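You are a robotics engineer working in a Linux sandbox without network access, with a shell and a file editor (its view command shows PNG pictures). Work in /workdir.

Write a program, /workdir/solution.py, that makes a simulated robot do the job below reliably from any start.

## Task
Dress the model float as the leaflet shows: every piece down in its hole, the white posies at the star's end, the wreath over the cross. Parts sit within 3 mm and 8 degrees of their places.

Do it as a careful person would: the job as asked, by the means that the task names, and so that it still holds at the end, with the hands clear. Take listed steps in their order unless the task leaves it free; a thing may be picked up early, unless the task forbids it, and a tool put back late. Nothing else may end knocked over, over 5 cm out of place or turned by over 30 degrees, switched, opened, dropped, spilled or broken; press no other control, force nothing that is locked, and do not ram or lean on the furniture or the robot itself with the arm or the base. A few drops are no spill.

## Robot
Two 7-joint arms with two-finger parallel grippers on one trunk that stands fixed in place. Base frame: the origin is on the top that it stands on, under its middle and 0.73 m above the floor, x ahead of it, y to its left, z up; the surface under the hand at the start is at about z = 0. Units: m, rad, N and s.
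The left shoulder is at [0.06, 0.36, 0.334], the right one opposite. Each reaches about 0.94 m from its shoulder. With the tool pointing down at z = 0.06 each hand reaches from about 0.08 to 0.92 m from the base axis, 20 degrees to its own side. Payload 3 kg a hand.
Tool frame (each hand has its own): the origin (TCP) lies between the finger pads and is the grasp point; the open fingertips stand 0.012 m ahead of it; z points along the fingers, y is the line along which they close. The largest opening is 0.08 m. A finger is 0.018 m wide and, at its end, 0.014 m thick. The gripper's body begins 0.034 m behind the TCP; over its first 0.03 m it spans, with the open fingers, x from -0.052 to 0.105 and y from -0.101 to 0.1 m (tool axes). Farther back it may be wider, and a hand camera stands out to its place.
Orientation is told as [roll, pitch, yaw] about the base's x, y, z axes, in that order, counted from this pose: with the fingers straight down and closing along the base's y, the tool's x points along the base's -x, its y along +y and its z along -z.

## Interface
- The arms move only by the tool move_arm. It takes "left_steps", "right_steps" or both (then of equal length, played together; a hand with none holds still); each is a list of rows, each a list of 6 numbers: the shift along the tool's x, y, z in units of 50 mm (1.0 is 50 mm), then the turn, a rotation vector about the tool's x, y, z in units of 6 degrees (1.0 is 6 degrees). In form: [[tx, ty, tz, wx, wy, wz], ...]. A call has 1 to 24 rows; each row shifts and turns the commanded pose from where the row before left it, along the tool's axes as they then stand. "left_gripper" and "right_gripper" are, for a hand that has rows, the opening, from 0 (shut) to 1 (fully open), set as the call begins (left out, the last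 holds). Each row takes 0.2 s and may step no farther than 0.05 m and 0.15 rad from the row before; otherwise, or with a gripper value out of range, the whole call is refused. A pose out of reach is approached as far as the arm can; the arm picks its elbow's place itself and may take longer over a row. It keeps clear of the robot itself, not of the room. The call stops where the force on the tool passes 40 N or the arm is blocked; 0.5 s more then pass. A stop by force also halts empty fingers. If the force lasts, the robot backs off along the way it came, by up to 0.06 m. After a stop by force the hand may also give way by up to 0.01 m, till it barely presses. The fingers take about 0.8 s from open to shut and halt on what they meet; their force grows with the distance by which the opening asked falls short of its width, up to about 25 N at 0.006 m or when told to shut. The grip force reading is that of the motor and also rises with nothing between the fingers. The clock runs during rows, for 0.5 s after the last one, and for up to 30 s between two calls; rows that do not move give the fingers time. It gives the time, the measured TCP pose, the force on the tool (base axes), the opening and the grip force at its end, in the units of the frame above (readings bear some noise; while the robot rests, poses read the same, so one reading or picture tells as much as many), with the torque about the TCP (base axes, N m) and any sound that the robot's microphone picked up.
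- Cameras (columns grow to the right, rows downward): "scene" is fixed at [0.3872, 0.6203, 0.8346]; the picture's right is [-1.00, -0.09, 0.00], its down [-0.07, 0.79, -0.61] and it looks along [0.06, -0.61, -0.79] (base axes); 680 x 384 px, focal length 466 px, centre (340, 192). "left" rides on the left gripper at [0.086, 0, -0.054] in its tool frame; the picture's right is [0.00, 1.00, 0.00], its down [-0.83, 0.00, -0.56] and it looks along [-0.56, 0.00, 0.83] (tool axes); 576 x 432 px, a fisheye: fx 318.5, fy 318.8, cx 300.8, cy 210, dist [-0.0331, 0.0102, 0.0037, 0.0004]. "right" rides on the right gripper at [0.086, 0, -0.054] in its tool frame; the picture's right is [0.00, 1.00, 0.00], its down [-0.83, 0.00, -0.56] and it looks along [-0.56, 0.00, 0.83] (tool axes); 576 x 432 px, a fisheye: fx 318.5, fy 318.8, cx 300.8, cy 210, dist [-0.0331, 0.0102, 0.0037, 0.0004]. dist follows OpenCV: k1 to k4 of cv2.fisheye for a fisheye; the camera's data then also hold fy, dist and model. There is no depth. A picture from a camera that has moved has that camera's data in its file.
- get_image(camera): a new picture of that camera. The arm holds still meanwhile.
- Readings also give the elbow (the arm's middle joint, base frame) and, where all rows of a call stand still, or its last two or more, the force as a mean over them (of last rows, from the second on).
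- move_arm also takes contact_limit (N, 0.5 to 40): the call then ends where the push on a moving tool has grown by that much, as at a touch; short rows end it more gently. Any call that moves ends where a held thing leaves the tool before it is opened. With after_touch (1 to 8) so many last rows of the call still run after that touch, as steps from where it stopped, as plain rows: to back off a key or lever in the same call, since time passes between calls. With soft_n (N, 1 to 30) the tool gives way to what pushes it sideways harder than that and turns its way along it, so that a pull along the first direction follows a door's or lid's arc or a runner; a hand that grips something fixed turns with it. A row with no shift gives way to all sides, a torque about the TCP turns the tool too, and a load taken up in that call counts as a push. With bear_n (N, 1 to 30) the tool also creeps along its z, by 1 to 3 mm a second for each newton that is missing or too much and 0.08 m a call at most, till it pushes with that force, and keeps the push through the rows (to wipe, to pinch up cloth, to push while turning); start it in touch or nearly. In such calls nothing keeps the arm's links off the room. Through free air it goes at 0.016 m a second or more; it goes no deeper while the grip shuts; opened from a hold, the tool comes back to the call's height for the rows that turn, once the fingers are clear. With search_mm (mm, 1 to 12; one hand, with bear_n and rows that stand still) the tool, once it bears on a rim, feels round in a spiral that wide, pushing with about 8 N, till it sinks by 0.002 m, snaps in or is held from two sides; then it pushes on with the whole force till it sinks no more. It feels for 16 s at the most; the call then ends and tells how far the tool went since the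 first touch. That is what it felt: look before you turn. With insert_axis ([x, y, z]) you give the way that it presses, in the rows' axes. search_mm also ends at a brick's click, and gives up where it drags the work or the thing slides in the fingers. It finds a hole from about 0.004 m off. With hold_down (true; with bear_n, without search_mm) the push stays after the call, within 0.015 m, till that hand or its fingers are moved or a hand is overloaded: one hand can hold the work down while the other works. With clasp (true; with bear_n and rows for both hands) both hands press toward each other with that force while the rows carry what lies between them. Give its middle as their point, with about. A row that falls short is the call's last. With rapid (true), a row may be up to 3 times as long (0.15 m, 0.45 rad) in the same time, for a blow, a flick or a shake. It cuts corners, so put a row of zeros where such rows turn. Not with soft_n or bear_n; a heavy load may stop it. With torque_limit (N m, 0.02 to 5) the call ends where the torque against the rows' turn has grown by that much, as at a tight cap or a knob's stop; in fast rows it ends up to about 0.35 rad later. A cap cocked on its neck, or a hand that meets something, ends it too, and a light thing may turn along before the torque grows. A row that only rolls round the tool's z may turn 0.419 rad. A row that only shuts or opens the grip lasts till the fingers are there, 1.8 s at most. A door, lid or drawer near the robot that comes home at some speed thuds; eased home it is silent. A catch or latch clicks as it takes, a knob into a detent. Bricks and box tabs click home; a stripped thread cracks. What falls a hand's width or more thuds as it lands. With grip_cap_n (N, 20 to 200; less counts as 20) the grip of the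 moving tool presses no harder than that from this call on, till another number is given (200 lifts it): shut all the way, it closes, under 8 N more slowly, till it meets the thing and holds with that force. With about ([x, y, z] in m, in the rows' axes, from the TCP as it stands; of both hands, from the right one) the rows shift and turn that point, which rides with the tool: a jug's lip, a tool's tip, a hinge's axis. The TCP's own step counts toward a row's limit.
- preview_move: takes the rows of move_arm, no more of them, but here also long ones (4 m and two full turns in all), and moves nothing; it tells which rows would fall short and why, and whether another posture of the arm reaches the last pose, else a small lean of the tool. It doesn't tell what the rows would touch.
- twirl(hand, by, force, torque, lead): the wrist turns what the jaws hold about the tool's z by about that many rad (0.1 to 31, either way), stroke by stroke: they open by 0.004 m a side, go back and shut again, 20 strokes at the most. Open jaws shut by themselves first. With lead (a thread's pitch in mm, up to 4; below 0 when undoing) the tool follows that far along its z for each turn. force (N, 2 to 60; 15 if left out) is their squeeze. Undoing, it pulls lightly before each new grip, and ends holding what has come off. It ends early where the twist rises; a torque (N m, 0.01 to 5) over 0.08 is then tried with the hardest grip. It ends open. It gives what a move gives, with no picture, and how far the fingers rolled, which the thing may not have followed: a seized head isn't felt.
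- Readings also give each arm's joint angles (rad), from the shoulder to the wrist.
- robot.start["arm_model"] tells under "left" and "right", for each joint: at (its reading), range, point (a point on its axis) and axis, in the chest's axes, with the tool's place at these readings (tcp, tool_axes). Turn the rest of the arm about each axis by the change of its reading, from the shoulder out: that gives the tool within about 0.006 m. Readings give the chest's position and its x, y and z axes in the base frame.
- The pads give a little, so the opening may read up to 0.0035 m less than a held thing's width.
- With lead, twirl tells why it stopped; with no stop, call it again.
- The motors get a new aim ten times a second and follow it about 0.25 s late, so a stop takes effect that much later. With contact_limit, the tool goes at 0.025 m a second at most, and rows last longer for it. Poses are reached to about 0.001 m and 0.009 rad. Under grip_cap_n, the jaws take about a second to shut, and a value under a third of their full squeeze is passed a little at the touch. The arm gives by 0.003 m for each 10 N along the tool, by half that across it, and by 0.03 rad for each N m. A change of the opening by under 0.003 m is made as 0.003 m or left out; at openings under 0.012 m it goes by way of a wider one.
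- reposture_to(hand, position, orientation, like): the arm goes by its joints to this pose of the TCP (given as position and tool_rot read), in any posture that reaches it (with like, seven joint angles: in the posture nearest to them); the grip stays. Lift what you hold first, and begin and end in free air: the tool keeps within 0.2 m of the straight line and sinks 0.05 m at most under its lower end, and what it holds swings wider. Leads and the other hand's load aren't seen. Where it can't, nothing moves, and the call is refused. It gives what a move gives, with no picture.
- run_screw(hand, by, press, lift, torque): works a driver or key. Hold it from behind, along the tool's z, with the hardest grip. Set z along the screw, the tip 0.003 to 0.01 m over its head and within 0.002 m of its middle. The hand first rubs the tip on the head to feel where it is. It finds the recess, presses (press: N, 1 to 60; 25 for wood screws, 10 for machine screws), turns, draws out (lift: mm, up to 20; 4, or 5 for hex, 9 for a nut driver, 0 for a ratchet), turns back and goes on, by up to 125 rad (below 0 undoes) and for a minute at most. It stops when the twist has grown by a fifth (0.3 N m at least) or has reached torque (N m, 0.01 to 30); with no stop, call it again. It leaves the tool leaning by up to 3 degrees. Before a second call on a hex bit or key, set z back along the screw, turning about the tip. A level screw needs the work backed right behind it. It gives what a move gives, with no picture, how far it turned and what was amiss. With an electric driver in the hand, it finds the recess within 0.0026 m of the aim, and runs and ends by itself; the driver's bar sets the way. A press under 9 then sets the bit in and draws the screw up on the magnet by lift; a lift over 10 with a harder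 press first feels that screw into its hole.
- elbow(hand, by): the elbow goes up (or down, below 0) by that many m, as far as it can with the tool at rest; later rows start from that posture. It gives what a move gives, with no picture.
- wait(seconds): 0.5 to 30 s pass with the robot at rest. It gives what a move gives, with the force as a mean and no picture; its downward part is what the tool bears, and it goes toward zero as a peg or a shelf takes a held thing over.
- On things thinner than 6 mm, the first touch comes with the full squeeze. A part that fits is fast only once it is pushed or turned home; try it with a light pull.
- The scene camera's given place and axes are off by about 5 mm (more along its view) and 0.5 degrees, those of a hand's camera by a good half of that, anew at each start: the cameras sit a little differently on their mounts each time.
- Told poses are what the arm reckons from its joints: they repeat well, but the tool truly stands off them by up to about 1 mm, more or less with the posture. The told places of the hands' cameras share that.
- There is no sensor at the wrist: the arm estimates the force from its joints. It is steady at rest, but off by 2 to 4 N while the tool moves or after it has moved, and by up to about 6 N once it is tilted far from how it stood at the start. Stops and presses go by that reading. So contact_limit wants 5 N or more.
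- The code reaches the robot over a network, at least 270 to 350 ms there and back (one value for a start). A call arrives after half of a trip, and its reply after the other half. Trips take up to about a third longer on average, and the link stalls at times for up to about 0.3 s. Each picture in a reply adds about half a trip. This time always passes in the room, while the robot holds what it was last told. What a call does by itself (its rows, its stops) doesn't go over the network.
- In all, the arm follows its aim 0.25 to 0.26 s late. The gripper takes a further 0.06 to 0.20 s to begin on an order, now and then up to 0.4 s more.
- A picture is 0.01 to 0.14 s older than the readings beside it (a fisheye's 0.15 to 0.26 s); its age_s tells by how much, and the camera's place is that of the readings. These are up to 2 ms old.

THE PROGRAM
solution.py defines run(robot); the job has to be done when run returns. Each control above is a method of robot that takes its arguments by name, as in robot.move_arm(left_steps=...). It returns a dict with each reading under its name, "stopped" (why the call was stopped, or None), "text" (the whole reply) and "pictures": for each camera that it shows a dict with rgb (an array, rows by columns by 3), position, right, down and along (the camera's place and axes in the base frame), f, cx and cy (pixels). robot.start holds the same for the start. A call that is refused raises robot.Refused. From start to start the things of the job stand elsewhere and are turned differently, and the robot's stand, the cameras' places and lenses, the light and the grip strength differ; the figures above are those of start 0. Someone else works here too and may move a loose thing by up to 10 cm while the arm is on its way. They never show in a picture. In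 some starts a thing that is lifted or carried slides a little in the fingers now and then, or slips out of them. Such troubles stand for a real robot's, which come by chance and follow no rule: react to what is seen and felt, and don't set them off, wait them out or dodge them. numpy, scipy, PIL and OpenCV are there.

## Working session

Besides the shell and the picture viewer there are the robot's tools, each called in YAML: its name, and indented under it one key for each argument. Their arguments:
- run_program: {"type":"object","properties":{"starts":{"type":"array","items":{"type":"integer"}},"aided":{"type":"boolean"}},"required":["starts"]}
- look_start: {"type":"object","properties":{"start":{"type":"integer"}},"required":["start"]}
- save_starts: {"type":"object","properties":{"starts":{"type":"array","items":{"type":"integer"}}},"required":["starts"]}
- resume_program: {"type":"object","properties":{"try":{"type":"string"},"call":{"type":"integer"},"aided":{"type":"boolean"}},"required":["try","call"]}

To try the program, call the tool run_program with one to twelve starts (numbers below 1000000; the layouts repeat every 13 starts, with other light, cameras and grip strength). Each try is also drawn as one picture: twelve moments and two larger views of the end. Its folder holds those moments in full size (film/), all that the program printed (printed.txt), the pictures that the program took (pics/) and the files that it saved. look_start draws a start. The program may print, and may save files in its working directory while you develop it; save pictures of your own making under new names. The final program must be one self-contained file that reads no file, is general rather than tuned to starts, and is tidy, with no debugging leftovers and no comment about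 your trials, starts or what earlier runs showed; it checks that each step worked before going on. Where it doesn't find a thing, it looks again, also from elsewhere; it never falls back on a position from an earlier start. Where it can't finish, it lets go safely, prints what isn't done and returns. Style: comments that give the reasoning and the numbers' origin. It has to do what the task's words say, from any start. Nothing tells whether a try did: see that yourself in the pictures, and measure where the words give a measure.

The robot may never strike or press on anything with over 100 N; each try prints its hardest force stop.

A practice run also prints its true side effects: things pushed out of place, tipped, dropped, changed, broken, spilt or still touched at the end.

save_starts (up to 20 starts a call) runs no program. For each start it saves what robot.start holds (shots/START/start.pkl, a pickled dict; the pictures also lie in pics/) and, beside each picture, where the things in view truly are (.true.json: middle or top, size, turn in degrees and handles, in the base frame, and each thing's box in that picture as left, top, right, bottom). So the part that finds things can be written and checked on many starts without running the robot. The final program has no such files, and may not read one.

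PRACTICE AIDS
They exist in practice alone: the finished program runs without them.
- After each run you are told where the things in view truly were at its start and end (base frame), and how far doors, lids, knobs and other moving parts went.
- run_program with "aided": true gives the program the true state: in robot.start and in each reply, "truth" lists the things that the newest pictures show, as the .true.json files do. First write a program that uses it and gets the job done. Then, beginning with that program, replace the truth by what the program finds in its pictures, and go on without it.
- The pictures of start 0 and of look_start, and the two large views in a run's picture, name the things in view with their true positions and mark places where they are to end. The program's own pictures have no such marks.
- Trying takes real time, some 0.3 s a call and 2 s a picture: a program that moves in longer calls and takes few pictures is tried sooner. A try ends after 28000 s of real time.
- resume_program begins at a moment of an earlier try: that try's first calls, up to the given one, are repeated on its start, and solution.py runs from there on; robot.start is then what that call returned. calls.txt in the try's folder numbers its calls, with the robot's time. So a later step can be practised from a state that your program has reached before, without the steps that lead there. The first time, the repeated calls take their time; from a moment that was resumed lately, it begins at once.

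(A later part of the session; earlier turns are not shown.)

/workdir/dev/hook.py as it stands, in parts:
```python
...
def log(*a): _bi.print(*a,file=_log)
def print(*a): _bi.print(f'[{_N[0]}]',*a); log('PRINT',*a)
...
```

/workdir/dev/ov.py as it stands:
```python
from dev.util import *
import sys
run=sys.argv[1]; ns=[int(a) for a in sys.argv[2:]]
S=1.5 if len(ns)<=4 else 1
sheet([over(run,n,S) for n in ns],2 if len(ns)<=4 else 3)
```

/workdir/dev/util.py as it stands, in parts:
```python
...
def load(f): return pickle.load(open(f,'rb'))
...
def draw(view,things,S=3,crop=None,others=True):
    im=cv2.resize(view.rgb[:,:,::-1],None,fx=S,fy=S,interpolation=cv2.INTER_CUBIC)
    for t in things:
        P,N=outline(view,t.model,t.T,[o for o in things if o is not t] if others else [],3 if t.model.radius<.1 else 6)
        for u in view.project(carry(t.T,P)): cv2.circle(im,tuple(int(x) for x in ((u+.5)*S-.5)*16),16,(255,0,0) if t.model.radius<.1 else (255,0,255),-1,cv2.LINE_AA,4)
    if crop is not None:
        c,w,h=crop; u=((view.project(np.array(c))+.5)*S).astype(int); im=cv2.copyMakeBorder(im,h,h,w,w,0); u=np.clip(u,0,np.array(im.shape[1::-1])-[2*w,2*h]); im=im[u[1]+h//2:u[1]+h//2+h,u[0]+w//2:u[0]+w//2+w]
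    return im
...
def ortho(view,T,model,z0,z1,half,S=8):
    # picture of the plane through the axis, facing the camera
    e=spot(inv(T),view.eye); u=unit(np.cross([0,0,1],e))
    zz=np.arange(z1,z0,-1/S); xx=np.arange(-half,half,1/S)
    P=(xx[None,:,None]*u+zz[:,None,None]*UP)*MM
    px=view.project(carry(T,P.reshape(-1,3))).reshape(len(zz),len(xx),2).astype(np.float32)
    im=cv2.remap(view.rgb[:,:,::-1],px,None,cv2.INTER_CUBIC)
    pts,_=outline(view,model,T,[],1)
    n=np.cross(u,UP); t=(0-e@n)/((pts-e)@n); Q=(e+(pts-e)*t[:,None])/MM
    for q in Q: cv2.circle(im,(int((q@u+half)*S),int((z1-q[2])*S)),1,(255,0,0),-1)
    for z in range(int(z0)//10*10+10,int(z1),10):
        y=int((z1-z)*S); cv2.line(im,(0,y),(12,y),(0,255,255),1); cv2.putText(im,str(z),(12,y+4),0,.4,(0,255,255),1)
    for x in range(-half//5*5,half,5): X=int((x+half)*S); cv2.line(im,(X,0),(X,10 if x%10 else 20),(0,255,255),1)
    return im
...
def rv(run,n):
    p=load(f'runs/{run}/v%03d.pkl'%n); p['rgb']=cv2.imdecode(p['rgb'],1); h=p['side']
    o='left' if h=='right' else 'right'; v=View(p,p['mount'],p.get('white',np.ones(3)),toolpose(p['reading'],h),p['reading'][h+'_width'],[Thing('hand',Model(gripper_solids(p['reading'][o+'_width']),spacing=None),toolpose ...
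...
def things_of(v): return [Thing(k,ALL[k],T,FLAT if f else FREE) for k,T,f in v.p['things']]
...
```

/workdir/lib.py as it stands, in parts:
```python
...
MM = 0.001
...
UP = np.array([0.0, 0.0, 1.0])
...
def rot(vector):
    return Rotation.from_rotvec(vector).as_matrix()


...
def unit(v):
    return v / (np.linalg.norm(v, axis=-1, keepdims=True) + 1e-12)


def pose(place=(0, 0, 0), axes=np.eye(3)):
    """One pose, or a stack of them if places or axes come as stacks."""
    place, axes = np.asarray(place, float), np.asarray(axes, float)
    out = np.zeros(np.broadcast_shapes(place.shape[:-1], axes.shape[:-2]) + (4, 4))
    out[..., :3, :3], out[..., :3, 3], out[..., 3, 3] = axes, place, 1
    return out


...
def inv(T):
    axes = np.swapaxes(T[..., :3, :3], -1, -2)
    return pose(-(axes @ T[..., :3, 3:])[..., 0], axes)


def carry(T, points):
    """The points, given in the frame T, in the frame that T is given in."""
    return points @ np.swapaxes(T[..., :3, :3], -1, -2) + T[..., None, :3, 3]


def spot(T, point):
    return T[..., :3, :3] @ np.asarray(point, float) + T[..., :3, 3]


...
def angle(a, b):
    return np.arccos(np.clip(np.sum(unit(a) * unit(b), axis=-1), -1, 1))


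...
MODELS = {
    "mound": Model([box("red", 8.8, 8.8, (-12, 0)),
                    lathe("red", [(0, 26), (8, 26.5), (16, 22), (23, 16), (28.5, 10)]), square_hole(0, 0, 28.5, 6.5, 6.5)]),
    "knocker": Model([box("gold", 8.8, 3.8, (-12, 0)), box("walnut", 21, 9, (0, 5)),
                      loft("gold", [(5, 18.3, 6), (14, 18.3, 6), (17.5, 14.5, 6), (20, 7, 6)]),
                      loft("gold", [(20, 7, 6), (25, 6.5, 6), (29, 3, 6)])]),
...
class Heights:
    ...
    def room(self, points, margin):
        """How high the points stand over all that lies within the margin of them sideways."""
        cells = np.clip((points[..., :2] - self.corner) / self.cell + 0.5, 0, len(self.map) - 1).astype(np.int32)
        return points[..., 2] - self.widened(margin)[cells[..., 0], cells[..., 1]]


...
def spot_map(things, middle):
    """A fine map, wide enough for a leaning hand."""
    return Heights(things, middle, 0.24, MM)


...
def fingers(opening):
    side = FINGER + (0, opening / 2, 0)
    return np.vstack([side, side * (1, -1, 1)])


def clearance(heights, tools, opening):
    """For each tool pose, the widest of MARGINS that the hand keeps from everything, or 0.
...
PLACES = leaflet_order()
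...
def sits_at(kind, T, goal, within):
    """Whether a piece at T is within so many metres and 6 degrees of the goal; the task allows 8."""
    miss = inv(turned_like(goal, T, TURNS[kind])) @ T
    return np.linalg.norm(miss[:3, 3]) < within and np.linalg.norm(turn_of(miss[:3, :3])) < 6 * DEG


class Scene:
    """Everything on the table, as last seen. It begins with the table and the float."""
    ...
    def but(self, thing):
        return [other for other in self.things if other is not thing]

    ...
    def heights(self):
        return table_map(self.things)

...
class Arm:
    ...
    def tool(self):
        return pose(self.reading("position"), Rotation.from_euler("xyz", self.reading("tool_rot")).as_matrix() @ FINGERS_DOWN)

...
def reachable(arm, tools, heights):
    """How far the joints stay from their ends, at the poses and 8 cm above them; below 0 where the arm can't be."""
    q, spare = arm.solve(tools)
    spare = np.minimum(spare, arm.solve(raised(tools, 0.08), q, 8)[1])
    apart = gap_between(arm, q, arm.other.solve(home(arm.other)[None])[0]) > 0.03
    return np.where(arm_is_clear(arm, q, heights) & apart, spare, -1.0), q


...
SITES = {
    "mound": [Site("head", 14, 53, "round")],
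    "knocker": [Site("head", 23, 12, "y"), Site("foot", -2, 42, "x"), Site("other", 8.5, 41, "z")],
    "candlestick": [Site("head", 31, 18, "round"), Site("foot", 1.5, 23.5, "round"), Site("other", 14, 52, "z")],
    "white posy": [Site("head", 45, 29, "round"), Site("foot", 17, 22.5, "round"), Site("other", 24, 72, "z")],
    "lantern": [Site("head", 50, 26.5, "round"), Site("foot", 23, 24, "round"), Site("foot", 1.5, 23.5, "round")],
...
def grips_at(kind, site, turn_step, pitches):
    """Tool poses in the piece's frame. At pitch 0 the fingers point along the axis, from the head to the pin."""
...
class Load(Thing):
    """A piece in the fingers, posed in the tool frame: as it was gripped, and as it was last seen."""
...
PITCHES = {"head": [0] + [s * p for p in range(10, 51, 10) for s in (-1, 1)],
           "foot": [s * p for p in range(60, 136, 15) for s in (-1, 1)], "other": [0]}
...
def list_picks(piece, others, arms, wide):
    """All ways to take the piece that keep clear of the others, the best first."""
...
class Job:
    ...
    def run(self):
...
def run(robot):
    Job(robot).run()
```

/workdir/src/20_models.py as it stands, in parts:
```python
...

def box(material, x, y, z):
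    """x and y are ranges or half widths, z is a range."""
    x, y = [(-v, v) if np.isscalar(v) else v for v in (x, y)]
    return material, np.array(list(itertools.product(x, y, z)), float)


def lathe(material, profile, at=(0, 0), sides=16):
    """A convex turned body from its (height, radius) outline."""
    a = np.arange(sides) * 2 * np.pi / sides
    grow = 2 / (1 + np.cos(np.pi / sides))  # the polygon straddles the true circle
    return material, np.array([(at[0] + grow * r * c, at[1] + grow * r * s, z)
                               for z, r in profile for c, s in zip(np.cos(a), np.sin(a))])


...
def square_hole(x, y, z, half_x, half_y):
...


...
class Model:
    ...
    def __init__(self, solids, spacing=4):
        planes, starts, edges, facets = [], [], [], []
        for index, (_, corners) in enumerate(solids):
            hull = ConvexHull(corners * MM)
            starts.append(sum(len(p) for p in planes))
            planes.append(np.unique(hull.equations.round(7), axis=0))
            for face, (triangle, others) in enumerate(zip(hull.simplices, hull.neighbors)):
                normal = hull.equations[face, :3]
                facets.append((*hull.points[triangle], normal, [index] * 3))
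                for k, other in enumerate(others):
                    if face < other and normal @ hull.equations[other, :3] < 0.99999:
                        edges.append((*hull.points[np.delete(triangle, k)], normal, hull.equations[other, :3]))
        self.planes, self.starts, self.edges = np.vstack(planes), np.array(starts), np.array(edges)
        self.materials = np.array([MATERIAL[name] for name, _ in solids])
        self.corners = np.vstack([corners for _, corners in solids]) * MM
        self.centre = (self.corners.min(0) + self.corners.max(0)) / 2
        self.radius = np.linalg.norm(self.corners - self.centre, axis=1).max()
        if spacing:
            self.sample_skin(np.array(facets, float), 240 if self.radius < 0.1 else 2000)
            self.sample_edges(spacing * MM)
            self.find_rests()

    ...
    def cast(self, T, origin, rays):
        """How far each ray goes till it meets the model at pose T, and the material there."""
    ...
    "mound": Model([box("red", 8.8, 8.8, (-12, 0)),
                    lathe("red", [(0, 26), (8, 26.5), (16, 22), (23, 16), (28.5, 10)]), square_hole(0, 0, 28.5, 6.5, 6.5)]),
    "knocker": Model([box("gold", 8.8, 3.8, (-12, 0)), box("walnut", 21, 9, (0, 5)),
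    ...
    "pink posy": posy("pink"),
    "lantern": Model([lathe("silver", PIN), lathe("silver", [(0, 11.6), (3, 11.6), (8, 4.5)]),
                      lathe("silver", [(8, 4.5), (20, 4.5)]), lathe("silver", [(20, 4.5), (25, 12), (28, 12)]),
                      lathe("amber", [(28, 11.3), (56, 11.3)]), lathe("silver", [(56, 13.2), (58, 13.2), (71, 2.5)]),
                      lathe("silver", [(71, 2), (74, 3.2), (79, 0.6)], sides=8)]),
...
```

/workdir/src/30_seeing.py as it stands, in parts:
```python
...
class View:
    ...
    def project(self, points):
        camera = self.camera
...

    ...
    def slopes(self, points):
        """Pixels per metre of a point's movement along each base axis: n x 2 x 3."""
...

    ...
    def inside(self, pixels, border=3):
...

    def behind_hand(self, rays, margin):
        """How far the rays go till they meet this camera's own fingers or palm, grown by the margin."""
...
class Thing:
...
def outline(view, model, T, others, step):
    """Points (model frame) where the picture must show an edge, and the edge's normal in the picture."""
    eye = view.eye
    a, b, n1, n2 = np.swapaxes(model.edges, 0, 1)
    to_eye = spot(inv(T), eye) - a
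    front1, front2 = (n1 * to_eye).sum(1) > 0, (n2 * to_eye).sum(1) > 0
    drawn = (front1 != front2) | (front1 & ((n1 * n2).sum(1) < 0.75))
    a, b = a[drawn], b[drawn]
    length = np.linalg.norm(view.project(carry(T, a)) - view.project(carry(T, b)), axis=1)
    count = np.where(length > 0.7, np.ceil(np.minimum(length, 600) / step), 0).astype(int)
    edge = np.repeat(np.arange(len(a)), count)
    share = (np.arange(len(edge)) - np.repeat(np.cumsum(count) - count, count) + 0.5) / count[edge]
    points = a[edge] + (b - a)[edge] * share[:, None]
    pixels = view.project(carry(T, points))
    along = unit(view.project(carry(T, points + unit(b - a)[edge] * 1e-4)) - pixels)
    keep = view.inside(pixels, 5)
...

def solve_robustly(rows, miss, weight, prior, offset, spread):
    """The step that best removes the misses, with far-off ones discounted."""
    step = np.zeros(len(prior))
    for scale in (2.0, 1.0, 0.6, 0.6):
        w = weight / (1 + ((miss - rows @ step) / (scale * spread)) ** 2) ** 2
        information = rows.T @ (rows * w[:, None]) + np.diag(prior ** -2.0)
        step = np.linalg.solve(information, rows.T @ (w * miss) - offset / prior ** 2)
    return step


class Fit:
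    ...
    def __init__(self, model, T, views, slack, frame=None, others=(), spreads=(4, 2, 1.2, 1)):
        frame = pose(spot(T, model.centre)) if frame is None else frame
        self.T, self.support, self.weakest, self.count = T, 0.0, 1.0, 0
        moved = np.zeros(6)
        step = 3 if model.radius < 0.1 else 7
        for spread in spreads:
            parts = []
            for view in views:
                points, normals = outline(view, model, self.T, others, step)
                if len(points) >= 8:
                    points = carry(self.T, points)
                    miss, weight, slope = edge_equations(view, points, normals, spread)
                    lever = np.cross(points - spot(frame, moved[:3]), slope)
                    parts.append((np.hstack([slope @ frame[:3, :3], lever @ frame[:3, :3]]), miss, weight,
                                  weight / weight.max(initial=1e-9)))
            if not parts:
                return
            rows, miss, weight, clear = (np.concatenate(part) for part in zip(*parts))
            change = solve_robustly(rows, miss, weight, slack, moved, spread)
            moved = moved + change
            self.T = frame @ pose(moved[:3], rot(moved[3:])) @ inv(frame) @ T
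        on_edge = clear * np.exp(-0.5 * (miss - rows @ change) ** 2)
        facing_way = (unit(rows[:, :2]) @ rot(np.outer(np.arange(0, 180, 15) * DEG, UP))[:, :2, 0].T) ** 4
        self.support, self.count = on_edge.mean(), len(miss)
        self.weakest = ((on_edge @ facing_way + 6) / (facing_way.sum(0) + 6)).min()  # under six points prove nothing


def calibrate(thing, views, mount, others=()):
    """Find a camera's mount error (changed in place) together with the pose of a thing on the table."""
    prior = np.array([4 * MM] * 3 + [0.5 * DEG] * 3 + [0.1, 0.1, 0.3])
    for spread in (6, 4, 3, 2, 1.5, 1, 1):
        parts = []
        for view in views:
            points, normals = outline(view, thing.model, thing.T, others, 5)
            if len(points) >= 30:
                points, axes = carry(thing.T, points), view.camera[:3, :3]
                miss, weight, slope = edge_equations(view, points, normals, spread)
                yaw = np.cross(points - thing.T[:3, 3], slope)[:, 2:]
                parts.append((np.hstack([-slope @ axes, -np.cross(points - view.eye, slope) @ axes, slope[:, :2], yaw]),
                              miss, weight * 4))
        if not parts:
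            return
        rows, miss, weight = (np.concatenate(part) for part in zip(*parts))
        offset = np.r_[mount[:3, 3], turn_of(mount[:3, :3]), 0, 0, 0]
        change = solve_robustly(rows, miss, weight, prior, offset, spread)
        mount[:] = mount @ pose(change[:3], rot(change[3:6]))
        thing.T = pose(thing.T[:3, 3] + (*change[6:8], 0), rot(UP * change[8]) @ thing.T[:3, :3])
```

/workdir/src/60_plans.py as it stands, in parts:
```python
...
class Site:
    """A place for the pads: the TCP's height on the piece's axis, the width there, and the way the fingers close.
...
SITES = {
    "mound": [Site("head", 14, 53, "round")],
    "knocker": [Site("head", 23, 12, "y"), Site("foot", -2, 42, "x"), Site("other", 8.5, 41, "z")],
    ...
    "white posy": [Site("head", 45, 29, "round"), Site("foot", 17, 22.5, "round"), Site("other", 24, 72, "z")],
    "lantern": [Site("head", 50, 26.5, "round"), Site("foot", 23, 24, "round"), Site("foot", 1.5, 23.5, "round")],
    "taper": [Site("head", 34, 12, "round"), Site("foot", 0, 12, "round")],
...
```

View /workdir/pics/a.png

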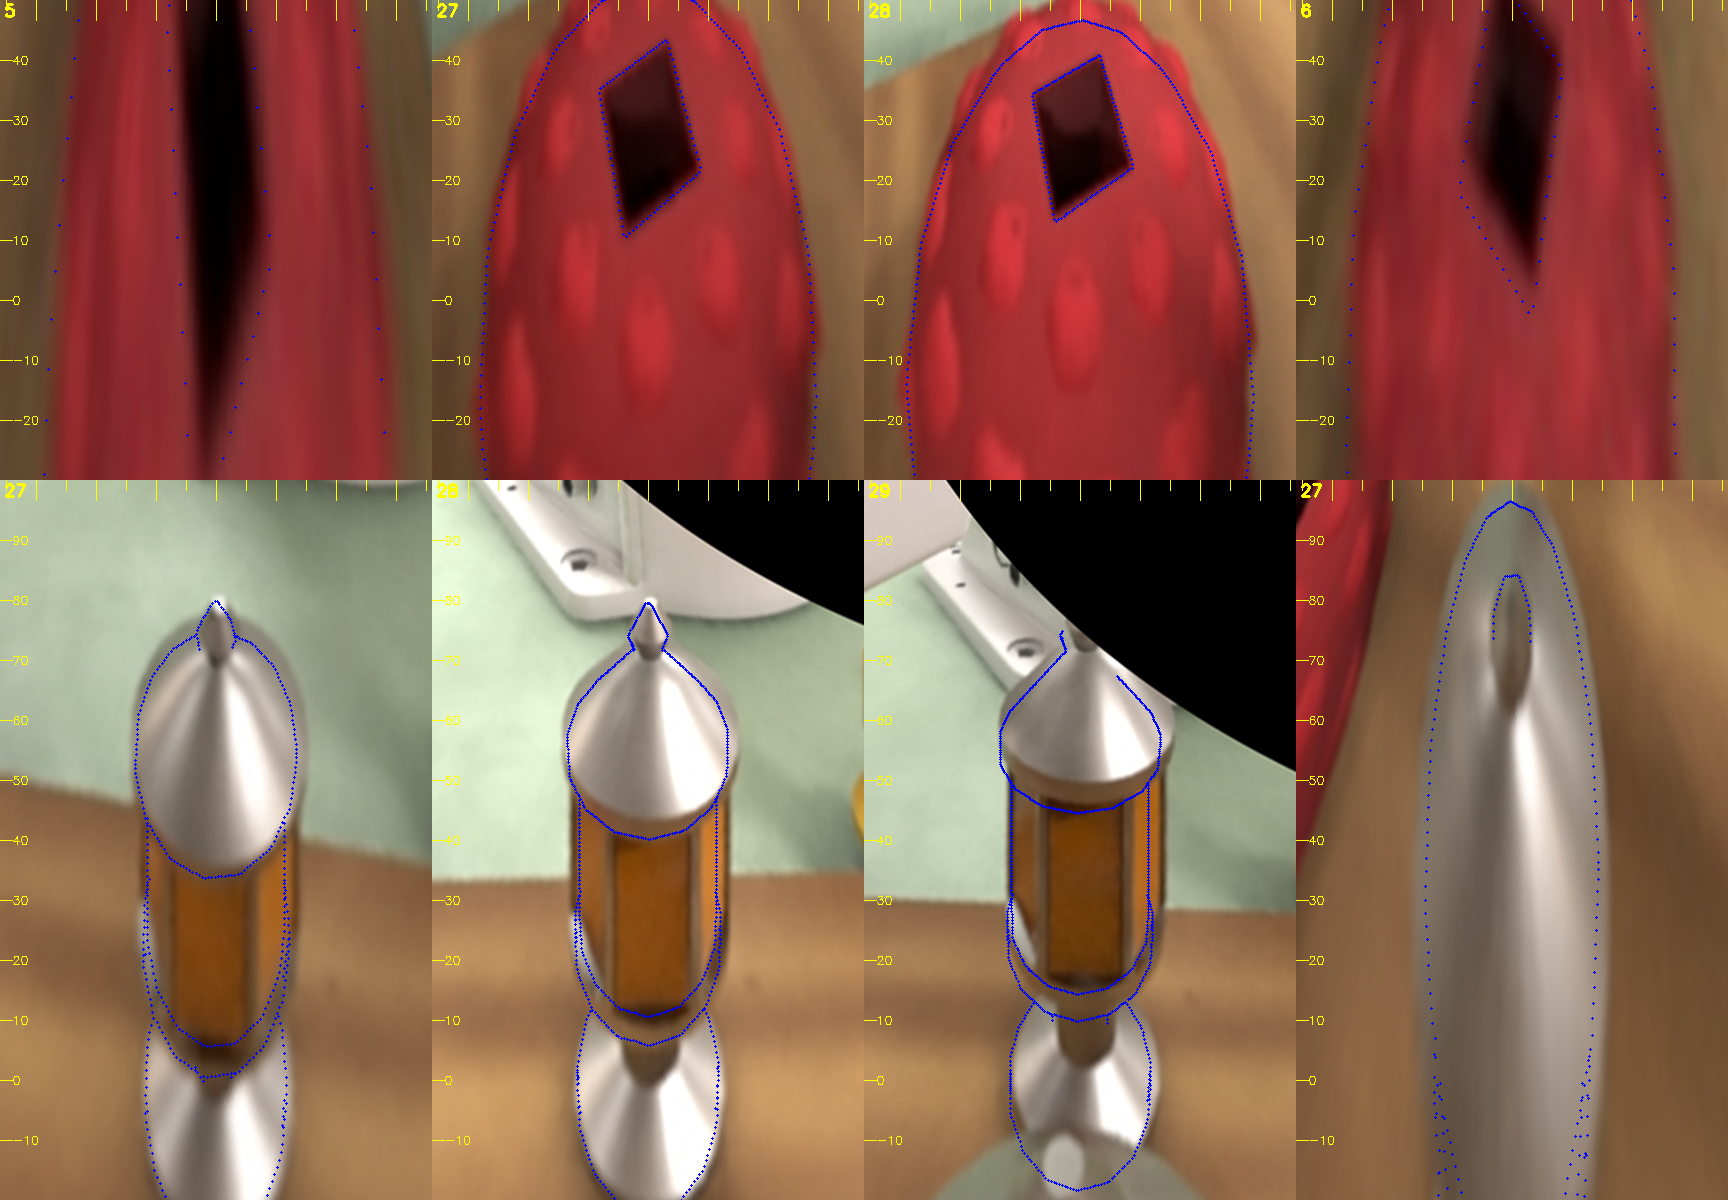

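```bash
cd /workdir && cat > dev/sub.py <<'EOF'
def sub(f,a,b,n=1):
    f='/workdir/'+f; s=open(f).read(); assert s.count(a)>=1,(f,a); open(f,'w').write(s.replace(a,b) if n==0 else s.replace(a,b,n))
def cut(f,a,b,new=''):
    f='/workdir/'+f; s=open(f).read(); i=s.index(a); j=s.index(b,i) if b else len(s); open(f,'w').write(s[:i]+new+s[j:])
EOF
python - <<'EOF'
from dev.sub import *
f='src/20_models.py'
sub(f,'''

def box(material''','''# How far (mm) petals, studs, facets and fringes stand off the models' outlines; other materials are true to 0.3 mm.
ROUGHNESS = {"red": 1.0, "pink": 1.0, "white": 0.8, "leaf": 1.0, "yellow": 0.6, "amber": 0.8, "skirt": 2.5}


def box(material''')
sub(f,'for index, (_, corners) in enumerate(solids):','for index, (material, corners) in enumerate(solids):')
sub(f,'''edges.append((*hull.points[np.delete(triangle, k)], normal, hull.equations[other, :3]))''','''edges.append((*hull.points[np.delete(triangle, k)], normal, hull.equations[other, :3],
                                      [ROUGHNESS.get(material, 0.3) * MM] * 3))''')
sub(f,'''lathe("red", [(0, 26), (8, 26.5), (16, 22), (23, 16), (28.5, 10)]), square_hole(0, 0, 28.5, 6.5, 6.5)''','''lathe("red", [(0, 26.5), (8, 27), (16, 23.3), (23, 17.5), (28.5, 10.5)]), square_hole(0, 0, 28.5, 6.4, 6.4)''')
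sub(f,'''lathe("silver", [(0, 11.6), (3, 11.6), (8, 4.5)]),
                      lathe("silver", [(8, 4.5), (20, 4.5)]), lathe("silver", [(20, 4.5), (25, 12), (28, 12)]),
                      lathe("amber", [(28, 11.3), (56, 11.3)]), lathe("silver", [(56, 13.2), (58, 13.2), (71, 2.5)]),''','''lathe("silver", [(0, 12), (3, 12), (8, 4.5)]),
                      lathe("silver", [(8, 4.5), (20, 4.5)]), lathe("silver", [(20, 4.5), (25, 12.8), (28, 12.8)]),
                      lathe("amber", [(28, 12.3), (56, 12.3)]), lathe("silver", [(56, 14.2), (59, 14.2), (71, 2.5)]),''')
f='src/30_seeing.py'
sub(f,'''"""Points (model frame) where the picture must show an edge, and the edge's normal in the picture."""''','''"""Points (model frame) where the picture must show an edge, with the edge's normal and its roughness in pixels."""''')
sub(f,'a, b, n1, n2 = np.swapaxes(model.edges, 0, 1)','a, b, n1, n2, rough = np.swapaxes(model.edges, 0, 1)')
cut(f,'    a, b = a[drawn], b[drawn]','def solve_robustly','''    a, b, rough = a[drawn], b[drawn], rough[drawn, 0]
    length = np.linalg.norm(view.project(carry(T, a)) - view.project(carry(T, b)), axis=1)
    count = np.where(length > 0.7, np.ceil(np.minimum(length, 600) / step), 0).astype(int)
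    edge = np.repeat(np.arange(len(a)), count)
    share = (np.arange(len(edge)) - np.repeat(np.cumsum(count) - count, count) + 0.5) / count[edge]
    points = a[edge] + (b - a)[edge] * share[:, None]
    pixels = view.project(carry(T, points))
    along = unit(view.project(carry(T, points + unit(b - a)[edge] * 1e-4)) - pixels)
    keep = view.inside(pixels, 5)
    points, pixels, normals, rough = points[keep], pixels[keep], along[keep, ::-1] * (1, -1), rough[edge[keep]]
    # An edge shows where the two sides of it differ and nothing lies in front of it.
    reach = np.linalg.norm(carry(T, points) - eye, axis=1)
    rays = view.rays(np.vstack([pixels - 0.6 * normals, pixels + 0.6 * normals]))
    depth, material = (v.reshape(2, -1) for v in model.cast(T, eye, rays))
    far = np.minimum(depth, 9)
    keep = (material[0] != material[1]) | (np.abs(far[0] - far[1]) > 5 * MM)
    keep &= (far.max(0) > 0.99 * reach - MM) & (far.min(0) < 1.01 * reach + MM)
    points, pixels, normals, reach, rough = points[keep], pixels[keep], normals[keep], reach[keep], rough[keep]
    rays = view.rays(np.vstack([pixels - 2 * normals, pixels + 2 * normals]))
    cover = view.behind_hand(rays, 1.2 * MM)
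    for other in [*others, *view.robot_parts]:
        cover = np.minimum(cover, other.model.cast(other.T, eye, rays)[0] + 3 * MM)
    keep = np.flatnonzero(cover.reshape(2, -1).min(0) > reach)
    keep = keep[np.unique(np.floor(pixels[keep] / (0.6 * step)), axis=0, return_index=True)[1]]
    return points[keep], normals[keep], (rough * view.focal[0] / reach)[keep]


def find_edges(view, pixels, normals, spread):
    """The offset along each normal to the likeliest colour step within its spread, and how clear that step is (0 to 1)."""
    offsets = np.arange(-2 * spread.max() - 2.5, 2 * spread.max() + 2.6, 0.5)
    along = normals[:, ::-1] * (1, -1)
    line = pixels[:, None] + normals[:, None] * offsets[:, None]
    colour = sum(cv2.remap(view.smooth, (line + side * along[:, None]).astype(np.float32), None, cv2.INTER_CUBIC,
                           borderMode=cv2.BORDER_REPLICATE) for side in (-1, 0, 1)) / 3
    step = np.linalg.norm(colour[:, 2:] - colour[:, :-2], axis=2)
    before, here, after = step[:, :-2], step[:, 1:-1], step[:, 2:]
    # A step of 10 grey levels a pixel stands well over the grain; stronger ones aren't better.
    clear = here ** 2 / (here ** 2 + 10.0 ** 2)
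    far = np.abs(offsets[2:-2]) / spread[:, None]
    merit = clear * here ** 0.3 * np.exp(-0.5 * far ** 2) * ((here >= before) & (here > after) & (far < 3.5))
    at = np.arange(len(pixels)), merit.argmax(1)
    peak = 0.25 * (after - before)[at] / np.maximum((2 * here - before - after)[at], 1e-6)
    return offsets[2:-2][at[1]] + np.clip(peak, -0.25, 0.25), clear[at] * (merit[at] > 0)


def edge_equations(view, points, normals, rough, spread):
    """For outline points in the base frame: their misses, how clear they are, and the misses' slopes with a shift.

    A miss counts in pixels on a smooth edge, and in as much more as a rough one may stand off.
    """
    grain = np.hypot(1, rough)
    miss, clear = find_edges(view, view.project(points), normals, np.hypot(spread, rough))
    return miss / grain, clear, np.einsum("ni,nij->nj", normals, view.slopes(points)) / grain[:, None]


def weight_of(clear):
    """Errors along one outline go together, so a view counts as some 40 points of half a pixel."""
    return clear * min(1.0, 40 / len(clear)) / 0.5 ** 2


''')
sub(f,'''                points, normals = outline(view, model, self.T, others, step)
''','''                points, normals, rough = outline(view, model, self.T, others, step)
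''')
sub(f,'''                    miss, weight, slope = edge_equations(view, points, normals, spread)
                    lever = np.cross(points - spot(frame, moved[:3]), slope)
                    parts.append((np.hstack([slope @ frame[:3, :3], lever @ frame[:3, :3]]), miss, weight,
                                  weight / weight.max(initial=1e-9)))
''','''                    miss, clear, slope = edge_equations(view, points, normals, rough, spread)
                    lever = np.cross(points - spot(frame, moved[:3]), slope)
                    parts.append((np.hstack([slope @ frame[:3, :3], lever @ frame[:3, :3]]), miss, weight_of(clear), clear))
''')
sub(f,'''            points, normals = outline(view, thing.model, thing.T, others, 5)''','''            points, normals, rough = outline(view, thing.model, thing.T, others, 5)''')
sub(f,'''                miss, weight, slope = edge_equations(view, points, normals, spread)
                yaw''','''                miss, clear, slope = edge_equations(view, points, normals, rough, spread)
                yaw''')
sub(f,'miss, weight * 4))','miss, 4 * weight_of(clear)))')
sub('dev/util.py','P,N=outline(','P,N,_=outline(')
sub('dev/util.py','pts,_=outline(','pts,_,_=outline(')
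sub('src/60_plans.py','Site("head", 50, 26.5, "round")','Site("head", 50, 28, "round")')
sub('src/60_plans.py','Site("head", 14, 53, "round")','Site("head", 14, 54, "round")')
EOF
./build.sh dev
```

```text
(no output)
```

run_program:
  starts: [7]
  aided: true

```text
start 7: the program crashed; ended at 1078 s after 399 calls; force stops 0; side effects: none; picture: runs/011_start7/film.png
truly, at the start (base frame, m): model float middle [0.42, 0.043, 0.054], turned 132.0 degrees; white posy middle [0.732, -0.217, 0.013], turned 134.0 degrees; pink posy middle [0.666, -0.123, 0.044], turned 138.0 degrees; brass knocker middle [0.62, -0.082, 0.029], turned 138.0 degrees; gilt candlestick middle [0.67, -0.313, 0.026], turned -131.0 degrees; gilt candlestick middle [0.696, -0.248, 0.026], turned 165.0 degrees; little taper middle [0.574, -0.132, 0.037], turned 138.0 degrees; little lantern middle [0.621, -0.266, 0.054], turned 138.0 degrees; little lantern middle [0.575, -0.224, 0.054], turned 138.0 degrees; little taper middle [0.529, -0.183, 0.037], turned 138.0 degrees; wooden cross middle [0.53, -0.275, 0.076], turned 138.0 degrees; yellow wreath middle [0.356, 0.205, 0.027], turned 135.0 degrees; pink posy middle [0.313, 0.249, 0.044], turned 135.0 degrees; white posy middle [0.269, 0.293, 0.044], turned 135.0 degrees; little taper middle [0.308, 0.157, 0.037], turned 135.0 degrees; gilt candlestick middle [0.264, 0.201, 0.034], turned 135.0 degrees
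truly, at the end (base frame, m): model float middle [0.42, 0.043, 0.054], turned 132.0 degrees; white posy middle [0.732, -0.217, 0.013], turned 134.0 degrees; pink posy middle [0.441, -0.05, 0.104], turned 141.0 degrees; brass knocker middle [0.515, 0.127, 0.089], turned 132.0 degrees; gilt candlestick middle [0.45, 0.116, 0.122], turned -98.0 degrees; gilt candlestick middle [0.496, 0.066, 0.122], turned -169.0 degrees; little taper middle [0.574, -0.132, 0.037], turned 138.0 degrees; little lantern middle [0.459, 0.189, 0.114], turned 170.0 degrees; little lantern middle [0.57, 0.066, 0.114], turned 180.0 degrees; little taper middle [0.529, -0.183, 0.037], turned 138.0 degrees; wooden cross middle [0.53, -0.275, 0.076], turned 138.0 degrees; yellow wreath middle [0.356, 0.205, 0.027], turned 135.0 degrees; pink posy middle [0.331, 0.074, 0.104], turned 115.0 degrees; white posy middle [0.51, 0.011, 0.104], turned 121.0 degrees; little taper middle [0.308, 0.157, 0.037], turned 135.0 degrees; gilt candlestick middle [0.264, 0.201, 0.034], turned 135.0 degrees
ts aim: there is no clear way.
[399] Setback: the right hand didn't get to its aim: there is no clear way.
[399] Setback: the right hand didn't get to its aim: there is no clear way.
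[399] Setback: the right hand didn't get to its aim: there is no clear way.
[399] Setback: the right hand didn't get to its aim: there is no clear way.
[399] Setback: the right hand didn't get to its aim: there is no clear way.
[399] Setback: the right hand didn't get to its aim: there is no clear way.
[399] Setback: the right hand didn't get to its aim: there is no clear way.
[399] Setback: the right hand didn't get to its aim: there is no clear way.
[399] Setback: the right hand didn't get to its aim: there is no clear way.
[399] Setback: the right hand didn't get to its aim: there is no clear way.
[399] Setback: the right hand didn't get to its aim: there is no clear way.
[399] Setback: the right hand didn't get to its aim: there is no clear way.
[399] Setback: the right hand didn't get to its aim: there is no clear way.
[399] Setback: the right hand didn't get to its aim: there is no clear way.
[399] Setback: the right hand didn't get to its aim: there is no clear way.
[399] Setback: the right hand didn't get to its aim: there is no clear way.
[399] Setback: the right hand didn't get to its aim: there is no clear way.
[399] Setback: the right hand didn't get to its aim: there is no clear way.
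[399] Setback: the right hand didn't get to its aim: there is no clear way.
[399] Setback: the right hand didn't get to its aim: there is no clear way.
[399] Setback: the right hand didn't get to its aim: there is no clear way.
[399] Setback: the right hand didn't get to its aim: there is no clear way.
Traceback (most recent call last):
  File "solution.py", line 1764, in run
    Job(robot).run()
    ~~~~~~~~~~~~~~^^
  File "solution.py", line 1815, in w
    r=fn(self,*a,**k)
  File "solution.py", line 1760, in run
    self.park(arm, UNSEEN)
    ~~~~~~~~~^^^^^^^^^^^^^
  File "solution.py", line 1493, in park
    self.go(arm, home(arm), heights)
    ~~~~~~~^^^^^^^^^^^^^^^^^^^^^^^^^
  File "solution.py", line 1489, in go
    raise Trouble(f"the {arm.side} hand didn't get to its aim: {stopped}")
<run_path>.Trouble: the right hand didn't get to its aim: there is no clear way
```

```bash
cd /workdir; cat > dev/lg.sh <<'EOF'
#!/bin/bash
# brief log: steps, prints, stops
grep -E '^>|PRINT|scene|search|stopped|SOUND' runs/$1/log.txt | cut -c1-${2:-150} | awk '!(p==$0){print} {p=$0}'
EOF
chmod +x dev/lg.sh; dev/lg.sh 011_start7 | grep -v TOUCH | head -80
```

```text
> survey
> tune right 
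> tune left 
  scene float [418.  43.] 131.9 boards 2 seated 0 missing {} odd ['white posy[201. 105. 342.]FREE'] cpu 22
> take <knocker [617. -81.  28.] right head23 m9.0 tilt0 op19> 
> seat right knocker@[   0. -127.] 
PRINT no way to take mound
> take <candlestick [ 694. -246.   26.] right head31 m9.0 tilt0 op25> 
> seat right candlestick@[-34. -72.] 
> take <candlestick [ 669. -312.   26.] right head31 m9.0 tilt0 op25> 
> seat right candlestick@[ 34. -72.] 
PRINT no way to take candlestick
> take <pink posy [ 666. -121.   43.] right head45 m9.0 tilt0 op36> 
> seat right pink posy@[-83.  46.] 
> take <pink posy [312. 250.  43.] left head45 m9.0 tilt20 op36> 
> seat left pink posy@[83. 46.] 
> take <white posy [267. 295.  43.] left head45 m9.0 tilt40 op36> 
> seat left white posy@[-83. -46.] 
> take <white posy [201. 105. 342.] left foot17 m9.0 tilt2 op30> 
PRINT Setback: the white posy isn't where it was.
> survey
  scene float [417.  43.] 131.4 boards 2 seated 6 missing {} odd ['white posy[207. 120. 321.]FREE'] cpu 12
> take <white posy [207. 120. 321.] left head45 m9.0 tilt10 op36> 
PRINT Setback: the white posy isn't where it was.
> survey
  scene float [417.  44.] 130.9 boards 2 seated 6 missing {} odd ['white posy[ 731. -215.   12.]'] cpu 11
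PRINT no way to take white posy
> take <lantern [ 574. -222.   57.] right head50 m9.0 tilt1 op35> 
> seat right lantern@[ -83. -127.] 
PRINT Setback: the lantern doesn't go into its place.
> survey
  scene float [418.  44.] 131.8 boards 2 seated 6 missing {} odd ['white posy[ 730. -215.   12.]'] cpu 12
> seat right lantern@[ -83. -127.] 
PRINT Setback: the lantern doesn't go into its place.
> survey
  scene float [417.  43.] 131.4 boards 2 seated 6 missing {} odd ['white posy[ 730. -215.   12.]'] cpu 12
> seat right lantern@[ -83. -127.] 
PRINT Setback: the right hand didn't get to its aim: it fell short of its aim.
> survey
  scene float [419.  44.] 132.2 boards 2 seated 6 missing {} odd ['white posy[ 730. -215.   12.]'] cpu 12
> seat right lantern@[ -83. -127.] 
> take <lantern [ 621. -264.   54.] right head50 m9.0 tilt0 op35> 
> seat right lantern@[  83. -127.] 
> take <lantern [214. 152.  54.] right head50 m9.0 tilt0 op35> 
> seat right lantern@[-83. 127.] 
> take <lantern [171. 199.  53.] right head50 m9.0 tilt0 op35> 
PRINT Setback: the right hand didn't get to its aim: it fell short of its aim.
> survey
PRINT Setback: the right hand didn't get to its aim: there is no clear way.
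> survey
PRINT Setback: the right hand didn't get to its aim: there is no clear way.
> survey
PRINT Setback: the right hand didn't get to its aim: there is no clear way.
> survey
PRINT Setback: the right hand didn't get to its aim: there is no clear way.
> survey
PRINT Setback: the right hand didn't get to its aim: there is no clear way.
> survey
PRINT Setback: the right hand didn't get to its aim: there is no clear way.
> survey
PRINT Setback: the right hand didn't get to its aim: there is no clear way.
> survey
PRINT Setback: the right hand didn't get to its aim: there is no clear way.
> survey
PRINT Setback: the right hand didn't get to its aim: there is no clear way.
> survey
PRINT Setback: the right hand didn't get to its aim: there is no clear way.
> survey
PRINT Setback: the right hand didn't get to its aim: there is no clear way.
> survey
PRINT Setback: the right hand didn't get to its aim: there is no clear way.
> survey
PRINT Setback: the right hand didn't get to its aim: there is no clear way.
> survey
PRINT Setback: the right hand didn't get to its aim: there is no clear way.
> survey
PRINT Setback: the right hand didn't get to its aim: there is no clear way.
> survey
PRINT Setback: the right hand didn't get to its aim: there is no clear way.
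> survey
```

```bash
cd /workdir && L=runs/011_start7/log.txt; n=$(grep -n 'seat right lantern' $L | head -1 | cut -d: -f1); sed -n "$((n-14)),$((n+32))p" $L | grep -v 'confirm board' | cut -c1-190; echo ......; grep -B8 'fell short' $L | grep -v 'fit ' | cut -c1-190
```

```text
    [239] look right v100
      fit confirm float n80 s0.73 w0.75 d[-0.9  2.5  0. ] r[ 0.   0.  -0.6] true-err [-1.9  3.2  0. ]
      fit measure cross n599 s0.57 w0.56 d[0.1 0.1 0. ] r[0.  0.  0.3] true-err [-0.9  1.2 -0. ]
      fit measure lantern n159 s0.63 w0.60 d[-0.7 -0.   0. ] r[ 0.  -0.   0.5] true-err [ 0.9  1.6 -0.5]
      fit measure taper n45 s0.82 w0.82 d[0.  0.1 0. ] r[0.  0.  1.8] true-err [-1.   2.3 -1.2]
      fit measure taper n44 s0.71 w0.75 d[0.3 0.5 0. ] r[-0. -0.  0.] true-err [ 0.   3.1 -1.3]
      fit measure lantern n625 s0.58 w0.56 d[ 0.1  0.1 -0. ] r[-0.1  0.1  2.3] true-err [-0.8  1.4  2.7]
    [240] t643 r move n4 cont=6 [ 574.7 -222.9   73.1] q [-0.2  0.5  0.4  2.3 -0.4  0.5  0.1] F [-2.  1.  0.] w34.5   
    [241] t645 r move n1 grip=0.0 [ 574.6 -222.8   73.3] q [-0.2  0.5  0.4  2.3 -0.4  0.5  0.1] F [-1.  1.  0.] w25.8   
    [242] t646 r move n5 [ 574.1 -223.3  103.7] q [-0.2  0.4  0.5  2.3 -0.3  0.6  0.1] F [ 1. -1. -1.] w25.8   
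    [243] look right v101
      fit find_load lantern n191 s0.53 w0.54 d[ 0.9  1.1 -0.8] r[-1.8  1.9 -2.9] true-err [-0.3  1.8  3.4]
      load lantern [ 0.2  0.8 50. ] [ 0.03  0.01 -1.  ] s0.67
> seat right lantern@[ -83. -127.] 
    [244] t652 r move n17 [548.6  54.1 224.4] q [ 0.1  0.6  0.7  1.7 -0.3  1.2  0.3] F [ 0.  1. -0.] w25.8   
    [245] look right v102
      fit find_load lantern n198 s0.71 w0.68 d[ 0.  -0.3  0.1] r[-0.2  0.8  2.7] true-err [-1.7  0.7  3.3]
      load lantern [ 0.8  0.5 49.9] [ 0.01  0.01 -1.  ] s0.71
      fit confirm float n205 s0.77 w0.72 d[ 0.1 -2.2  0. ] r[0.  0.  0.6] true-err [-1.7  1.   0. ]
    [246] t656 r move n8 [569.8  67.2 163.6] q [ 0.2  0.6  0.6  1.7 -0.4  0.9  0.5] F [0. 1. 1.] w25.8   
    [247] look right v103
      fit find_load lantern n188 s0.75 w0.74 d[-0.2 -0.5 -0. ] r[ 0.1  0.  -0.3] true-err [-1.9  0.3  3.1]
      load lantern [ 0.6  0.5 50. ] [ 0.03  0.01 -1.  ] s0.75
      fit confirm float n146 s0.79 w0.77 d[ 0.3 -0.2 -0. ] r[ 0.  0. -0.] true-err [-1.4  0.8  0. ]
    [248] t659 r move n2 cont=6 [570.4  65.9 146.1] q [ 0.2  0.7  0.6  1.7 -0.4  0.9  0.5] F [0. 1. 0.] w25.8   
    [249] look right v104
      fit find_load lantern n194 s0.72 w0.69 d[-0.1  0.1 -0.1] r[0.3 0.1 1.2] true-err [-1.5  0.4  3.6]
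      load lantern [ 0.2  1.1 50. ] [ 0.03  0.   -1.  ] s0.72
      fit confirm float n127 s0.72 w0.71 d[ 0.  0. -0.] r[0. 0. 0.] true-err [-1.4  0.8  0. ]
    [250] t662 r move n6 cont=6 [570.3  66.6 133.6] q [ 0.2  0.7  0.6  1.7 -0.4  0.9  0.5] F [ 0. -1.  1.] w25.8 stopped in row 6 (right hand): TOUCH  
    [251] t679 r move n3 bear=8 sear=4 [573.6  65.8 133.2] q [ 0.2  0.7  0.6  1.7 -0.4  0.9  0.5] F [-9.  0.  7.] w25.5  ] 
    [252] look right v105
      fit find_load lantern n198 s0.69 w0.69 d[-0.9  0.2  0.7] r[-0.3  2.6  0.4] true-err [-2.1  0.5  3.4]
      load lantern [ 2.4  1.8 49.3] [-0.02 -0.01 -1.  ] s0.69
    [253] t682 r move n6 [576.3  63.6 162.2] q [ 0.2  0.6  0.6  1.7 -0.4  0.9  0.5] F [ 2. -0. -0.] w25.5   
PRINT Setback: the lantern doesn't go into its place.
> survey
    [254] t688 r move n24 [ 469.6 -465.9  388.2] q [-0.4 -0.4  0.2  2.3 -0.   1.2 -0.3] F [-0.  2.  0.] w25.5   
    [255] t689 r move n4 [ 397.2 -518.9  379.3] q [-0.4 -0.6  0.   2.5  0.   1.2 -0.4] F [-0.  1. -1.] w25.5   
    [256] t693 l move n12 grip=1.0 [308.9 296.3 301.4] q [-0.3 -0.7  0.6  2.6  0.2  1.6 -0.4] F [ 1.  1. -0.] w79.5   
    [257] look left v106
    [258] t697 l move n14 grip=1.0 [486.5  35.2 297.9] q [-0.3  0.3  0.9  1.9  0.2  1.4  0.9] F [ 0.  1. -1.] w79.5   
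    [259] look left v107
......
    [320] look right v133
      load lantern [ 1.3 -0.2 49.3] [-0.04 -0.   -1.  ] s0.57
  scene float [417.  43.] 131.4 boards 2 seated 6 missing {} odd ['white posy[ 730. -215.   12.]'] cpu 12
> seat right lantern@[ -83. -127.] 
    [321] t883 r move n10 [573.5  41.5 218.1] q [ 0.2  0.5  0.6  1.7 -0.5  1.1 -0.9] F [ 1. -2. -0.] w25.2   
PRINT Setback: the right hand didn't get to its aim: it fell short of its aim.
--
      load lantern [ 1.4  1.2 48.3] [-0.   -0.01 -1.  ] s0.57
    [396] t1070 r move n1 grip=0.44 [ 380.3 -101.8  130.4] q [ 0.1  0.   0.6  2.7 -0.   0.4 -0.2] F [2. 0. 3.] w35.1   
    [397] t1071 r move n4 [ 379.6 -101.2  180.6] q [ 0.2 -0.2  0.6  2.7  0.1  0.6 -0.3] F [ 1. -1.  0.] w35.1   
    [398] look right v166
  chose <lantern [171. 199.  53.] right head50 m9.0 tilt0 op35> 1.7s
> take <lantern [171. 199.  53.] right head50 m9.0 tilt0 op35> 
    [399] t1078 r move n16 grip=1.0 [181.6 183.9 227.6] q [ 0.6  0.3  0.8  2.  -0.3  1.  -0.2] F [ 1. -0.  1.] w80.1   
PRINT Setback: the right hand didn't get to its aim: it fell short of its aim.
```

```bash
cd /workdir && L=runs/011_start7/log.txt; grep -E 'fit (measure|find_load|seat)' $L | awk '{k=$2" "$3; if($3=="pink"||$3=="white"){s=$6}else{s=$5}; a[k]=a[k]" "substr(s,3)} END{for(k in a) print k":"a[k]}' | sort | cut -c1-330
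```

```text
find_load candlestick: .72 .76 .74 .71 .71 .71 .66 .50 .65 .57
find_load knocker: .72 .76 .73 .56 .59
find_load lantern: .53 .71 .75 .72 .69 .69 .71 .71 .66 .69 .64 .69 .67 .70 .72 .70 .70 .71 .66 .73 .57 .71 .72 .67 .61 .67 .68 .55 .71 .71 .71 .60 .69 .70 .72 .69 .68 .57 .57 .55 .57
find_load pink: .64 .71 .74 .77 .73 .70 .77 .79 .77 .76
find_load white: .63 .72 .71 .71 .72
measure candlestick: .72 .69 .57 .59 .63 .55 .64 .73 .49 .59 .64 .73 .59 .60 .68 .63 .71 .68
measure cross: .72 .62 .66 .57 .66 .68
measure knocker: .74 .74
measure lantern: .52 .49 .61 .73 .58 .59 .71 .69 .60 .57 .73 .72 .62 .57 .67 .60 .63 .58 .62 .56 .52 .65 .65 .55
measure mound: .65 .64
measure pink: .53 .55 .61 .75 .64 .69 .49 .54
measure taper: .84 .71 .74 .76 .53 .58 .48 .91 .88 .91 .88 .85 .82 .86 .78 .82 .71 .60 .41 .62 .70 .81 .70 .70
measure white: .57 .42 .67 .50 .24 .25 .66 .66
measure wreath: .77 .75 .79 .75 .72 .69
seat candlestick: .55 .48
seat knocker: .51
seat lantern: .58 .54 .51
seat pink: .72 .70
seat white: .63
```

```bash
cd /workdir && export OMP_NUM_THREADS=1 OPENBLAS_NUM_THREADS=1 && cat >> dev/util.py <<'EOF'
class Rb: pass
def job_at(run,n,s=None):
    v=rv(run,n); s=int(run.split('start')[1])%13 if s is None else s
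    r=Rb(); r.start=load(f'shots/{s}/start.pkl'); J=Job(r); J.arms[0].readings.update(v.p['reading'])
    S=Scene.__new__(Scene); th=things_of(v); S.arms=J.arms; g=lambda k:[t for t in th if t.kind==k]
    S.stand,S.float,S.boards,S.leaflet=g('stand')[0],g('float')[0],g('board'),(g('leaflet')+[None])[0]
    S.table=load(f'/tmp/prep{22 if s==9 else s}.pkl')[0].table; S.loose=[]; S.seated={}
    for t in th:
        if t.kind in MODELS:
            pl=[p for p in PLACES if p.kind==t.kind and sits_at(t.kind,t.T,S.goal(p),.003)]
            if pl: S.seated[pl[0]]=t
            else: S.loose.append(t)
    J.scene=S
    if v.p['load']:
        k,T,G=v.p['load']; a=[a for a in J.arms if a.side==v.side][0]; a.load=Load(Thing(k,MODELS[k],a.tool@T),a.tool,SITES[k][0],SITES[k][0].opening); a.load.T=T; a.load.gripped=G
    return J,v
def desc(p): return f"{p.arm.side[0]} {p.site.role}{p.site.height*1e3:.0f} m{p.margin*1e3:.1f} tilt{np.degrees(angle(p.tool[:3,2],-UP)):.0f} pitch{np.degrees(angle(p.tool[:3,2],-p.piece.T[:3,2])):.0f}"
EOF
python - <<'EOF'
from dev.util import *
J,v=job_at('011_start7',27); S=J.scene
for t in S.loose:
    if t.kind in('mound','candlestick','white posy'):
        P=list_picks(t,S.but(t),J.arms,S.heights()); print(t.kind,(t.centre*1e3).round(),len(P),[desc(p) for p in P[:3]])
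m=[t for t in S.loose if t.kind=='mound'][0]
print(len(grips_at('mound',SITES['mound'][0],7.5,PITCHES['head'])))
import collections
P=list_picks(m,S.but(m),J.arms,S.heights())
goal=S.goal(PLACES[0]); near=spot_map(S.things,goal[:3,3])
for p in P[:5]:
    L=p.load; tools=goal@pose((0,0,0),rot(np.outer(np.arange(4)*np.pi/2,UP)))@inv(L.T); print(desc(p),clearance(near,tools,L.opening),reachable(p.arm,tools,S.heights())[0],near.room(carry(tools,fingers(L.opening)),0).min(1))
EOF
```

```text
mound [166. 104.  28.] 0 []
white posy [267. 293.  43.] 26 ['l head45 m4.5 tilt40 pitch40', 'l head45 m6.0 tilt40 pitch40', 'l head45 m9.0 tilt50 pitch50']
candlestick [263. 201.  34.] 0 []
white posy [201. 105. 342.] 182 ['r foot17 m9.0 tilt2 pitch105', 'l foot17 m9.0 tilt2 pitch105', 'r foot17 m9.0 tilt7 pitch105']
candlestick [186. 272.  26.] 0 []
candlestick [ 694. -246.   26.] 170 ['r head31 m9.0 tilt0 pitch0', 'r head31 m9.0 tilt0 pitch0', 'r head31 m9.0 tilt0 pitch0']
candlestick [ 669. -312.   26.] 151 ['r head31 m9.0 tilt0 pitch0', 'r head31 m9.0 tilt0 pitch0', 'r head31 m6.0 tilt0 pitch0']
528
```

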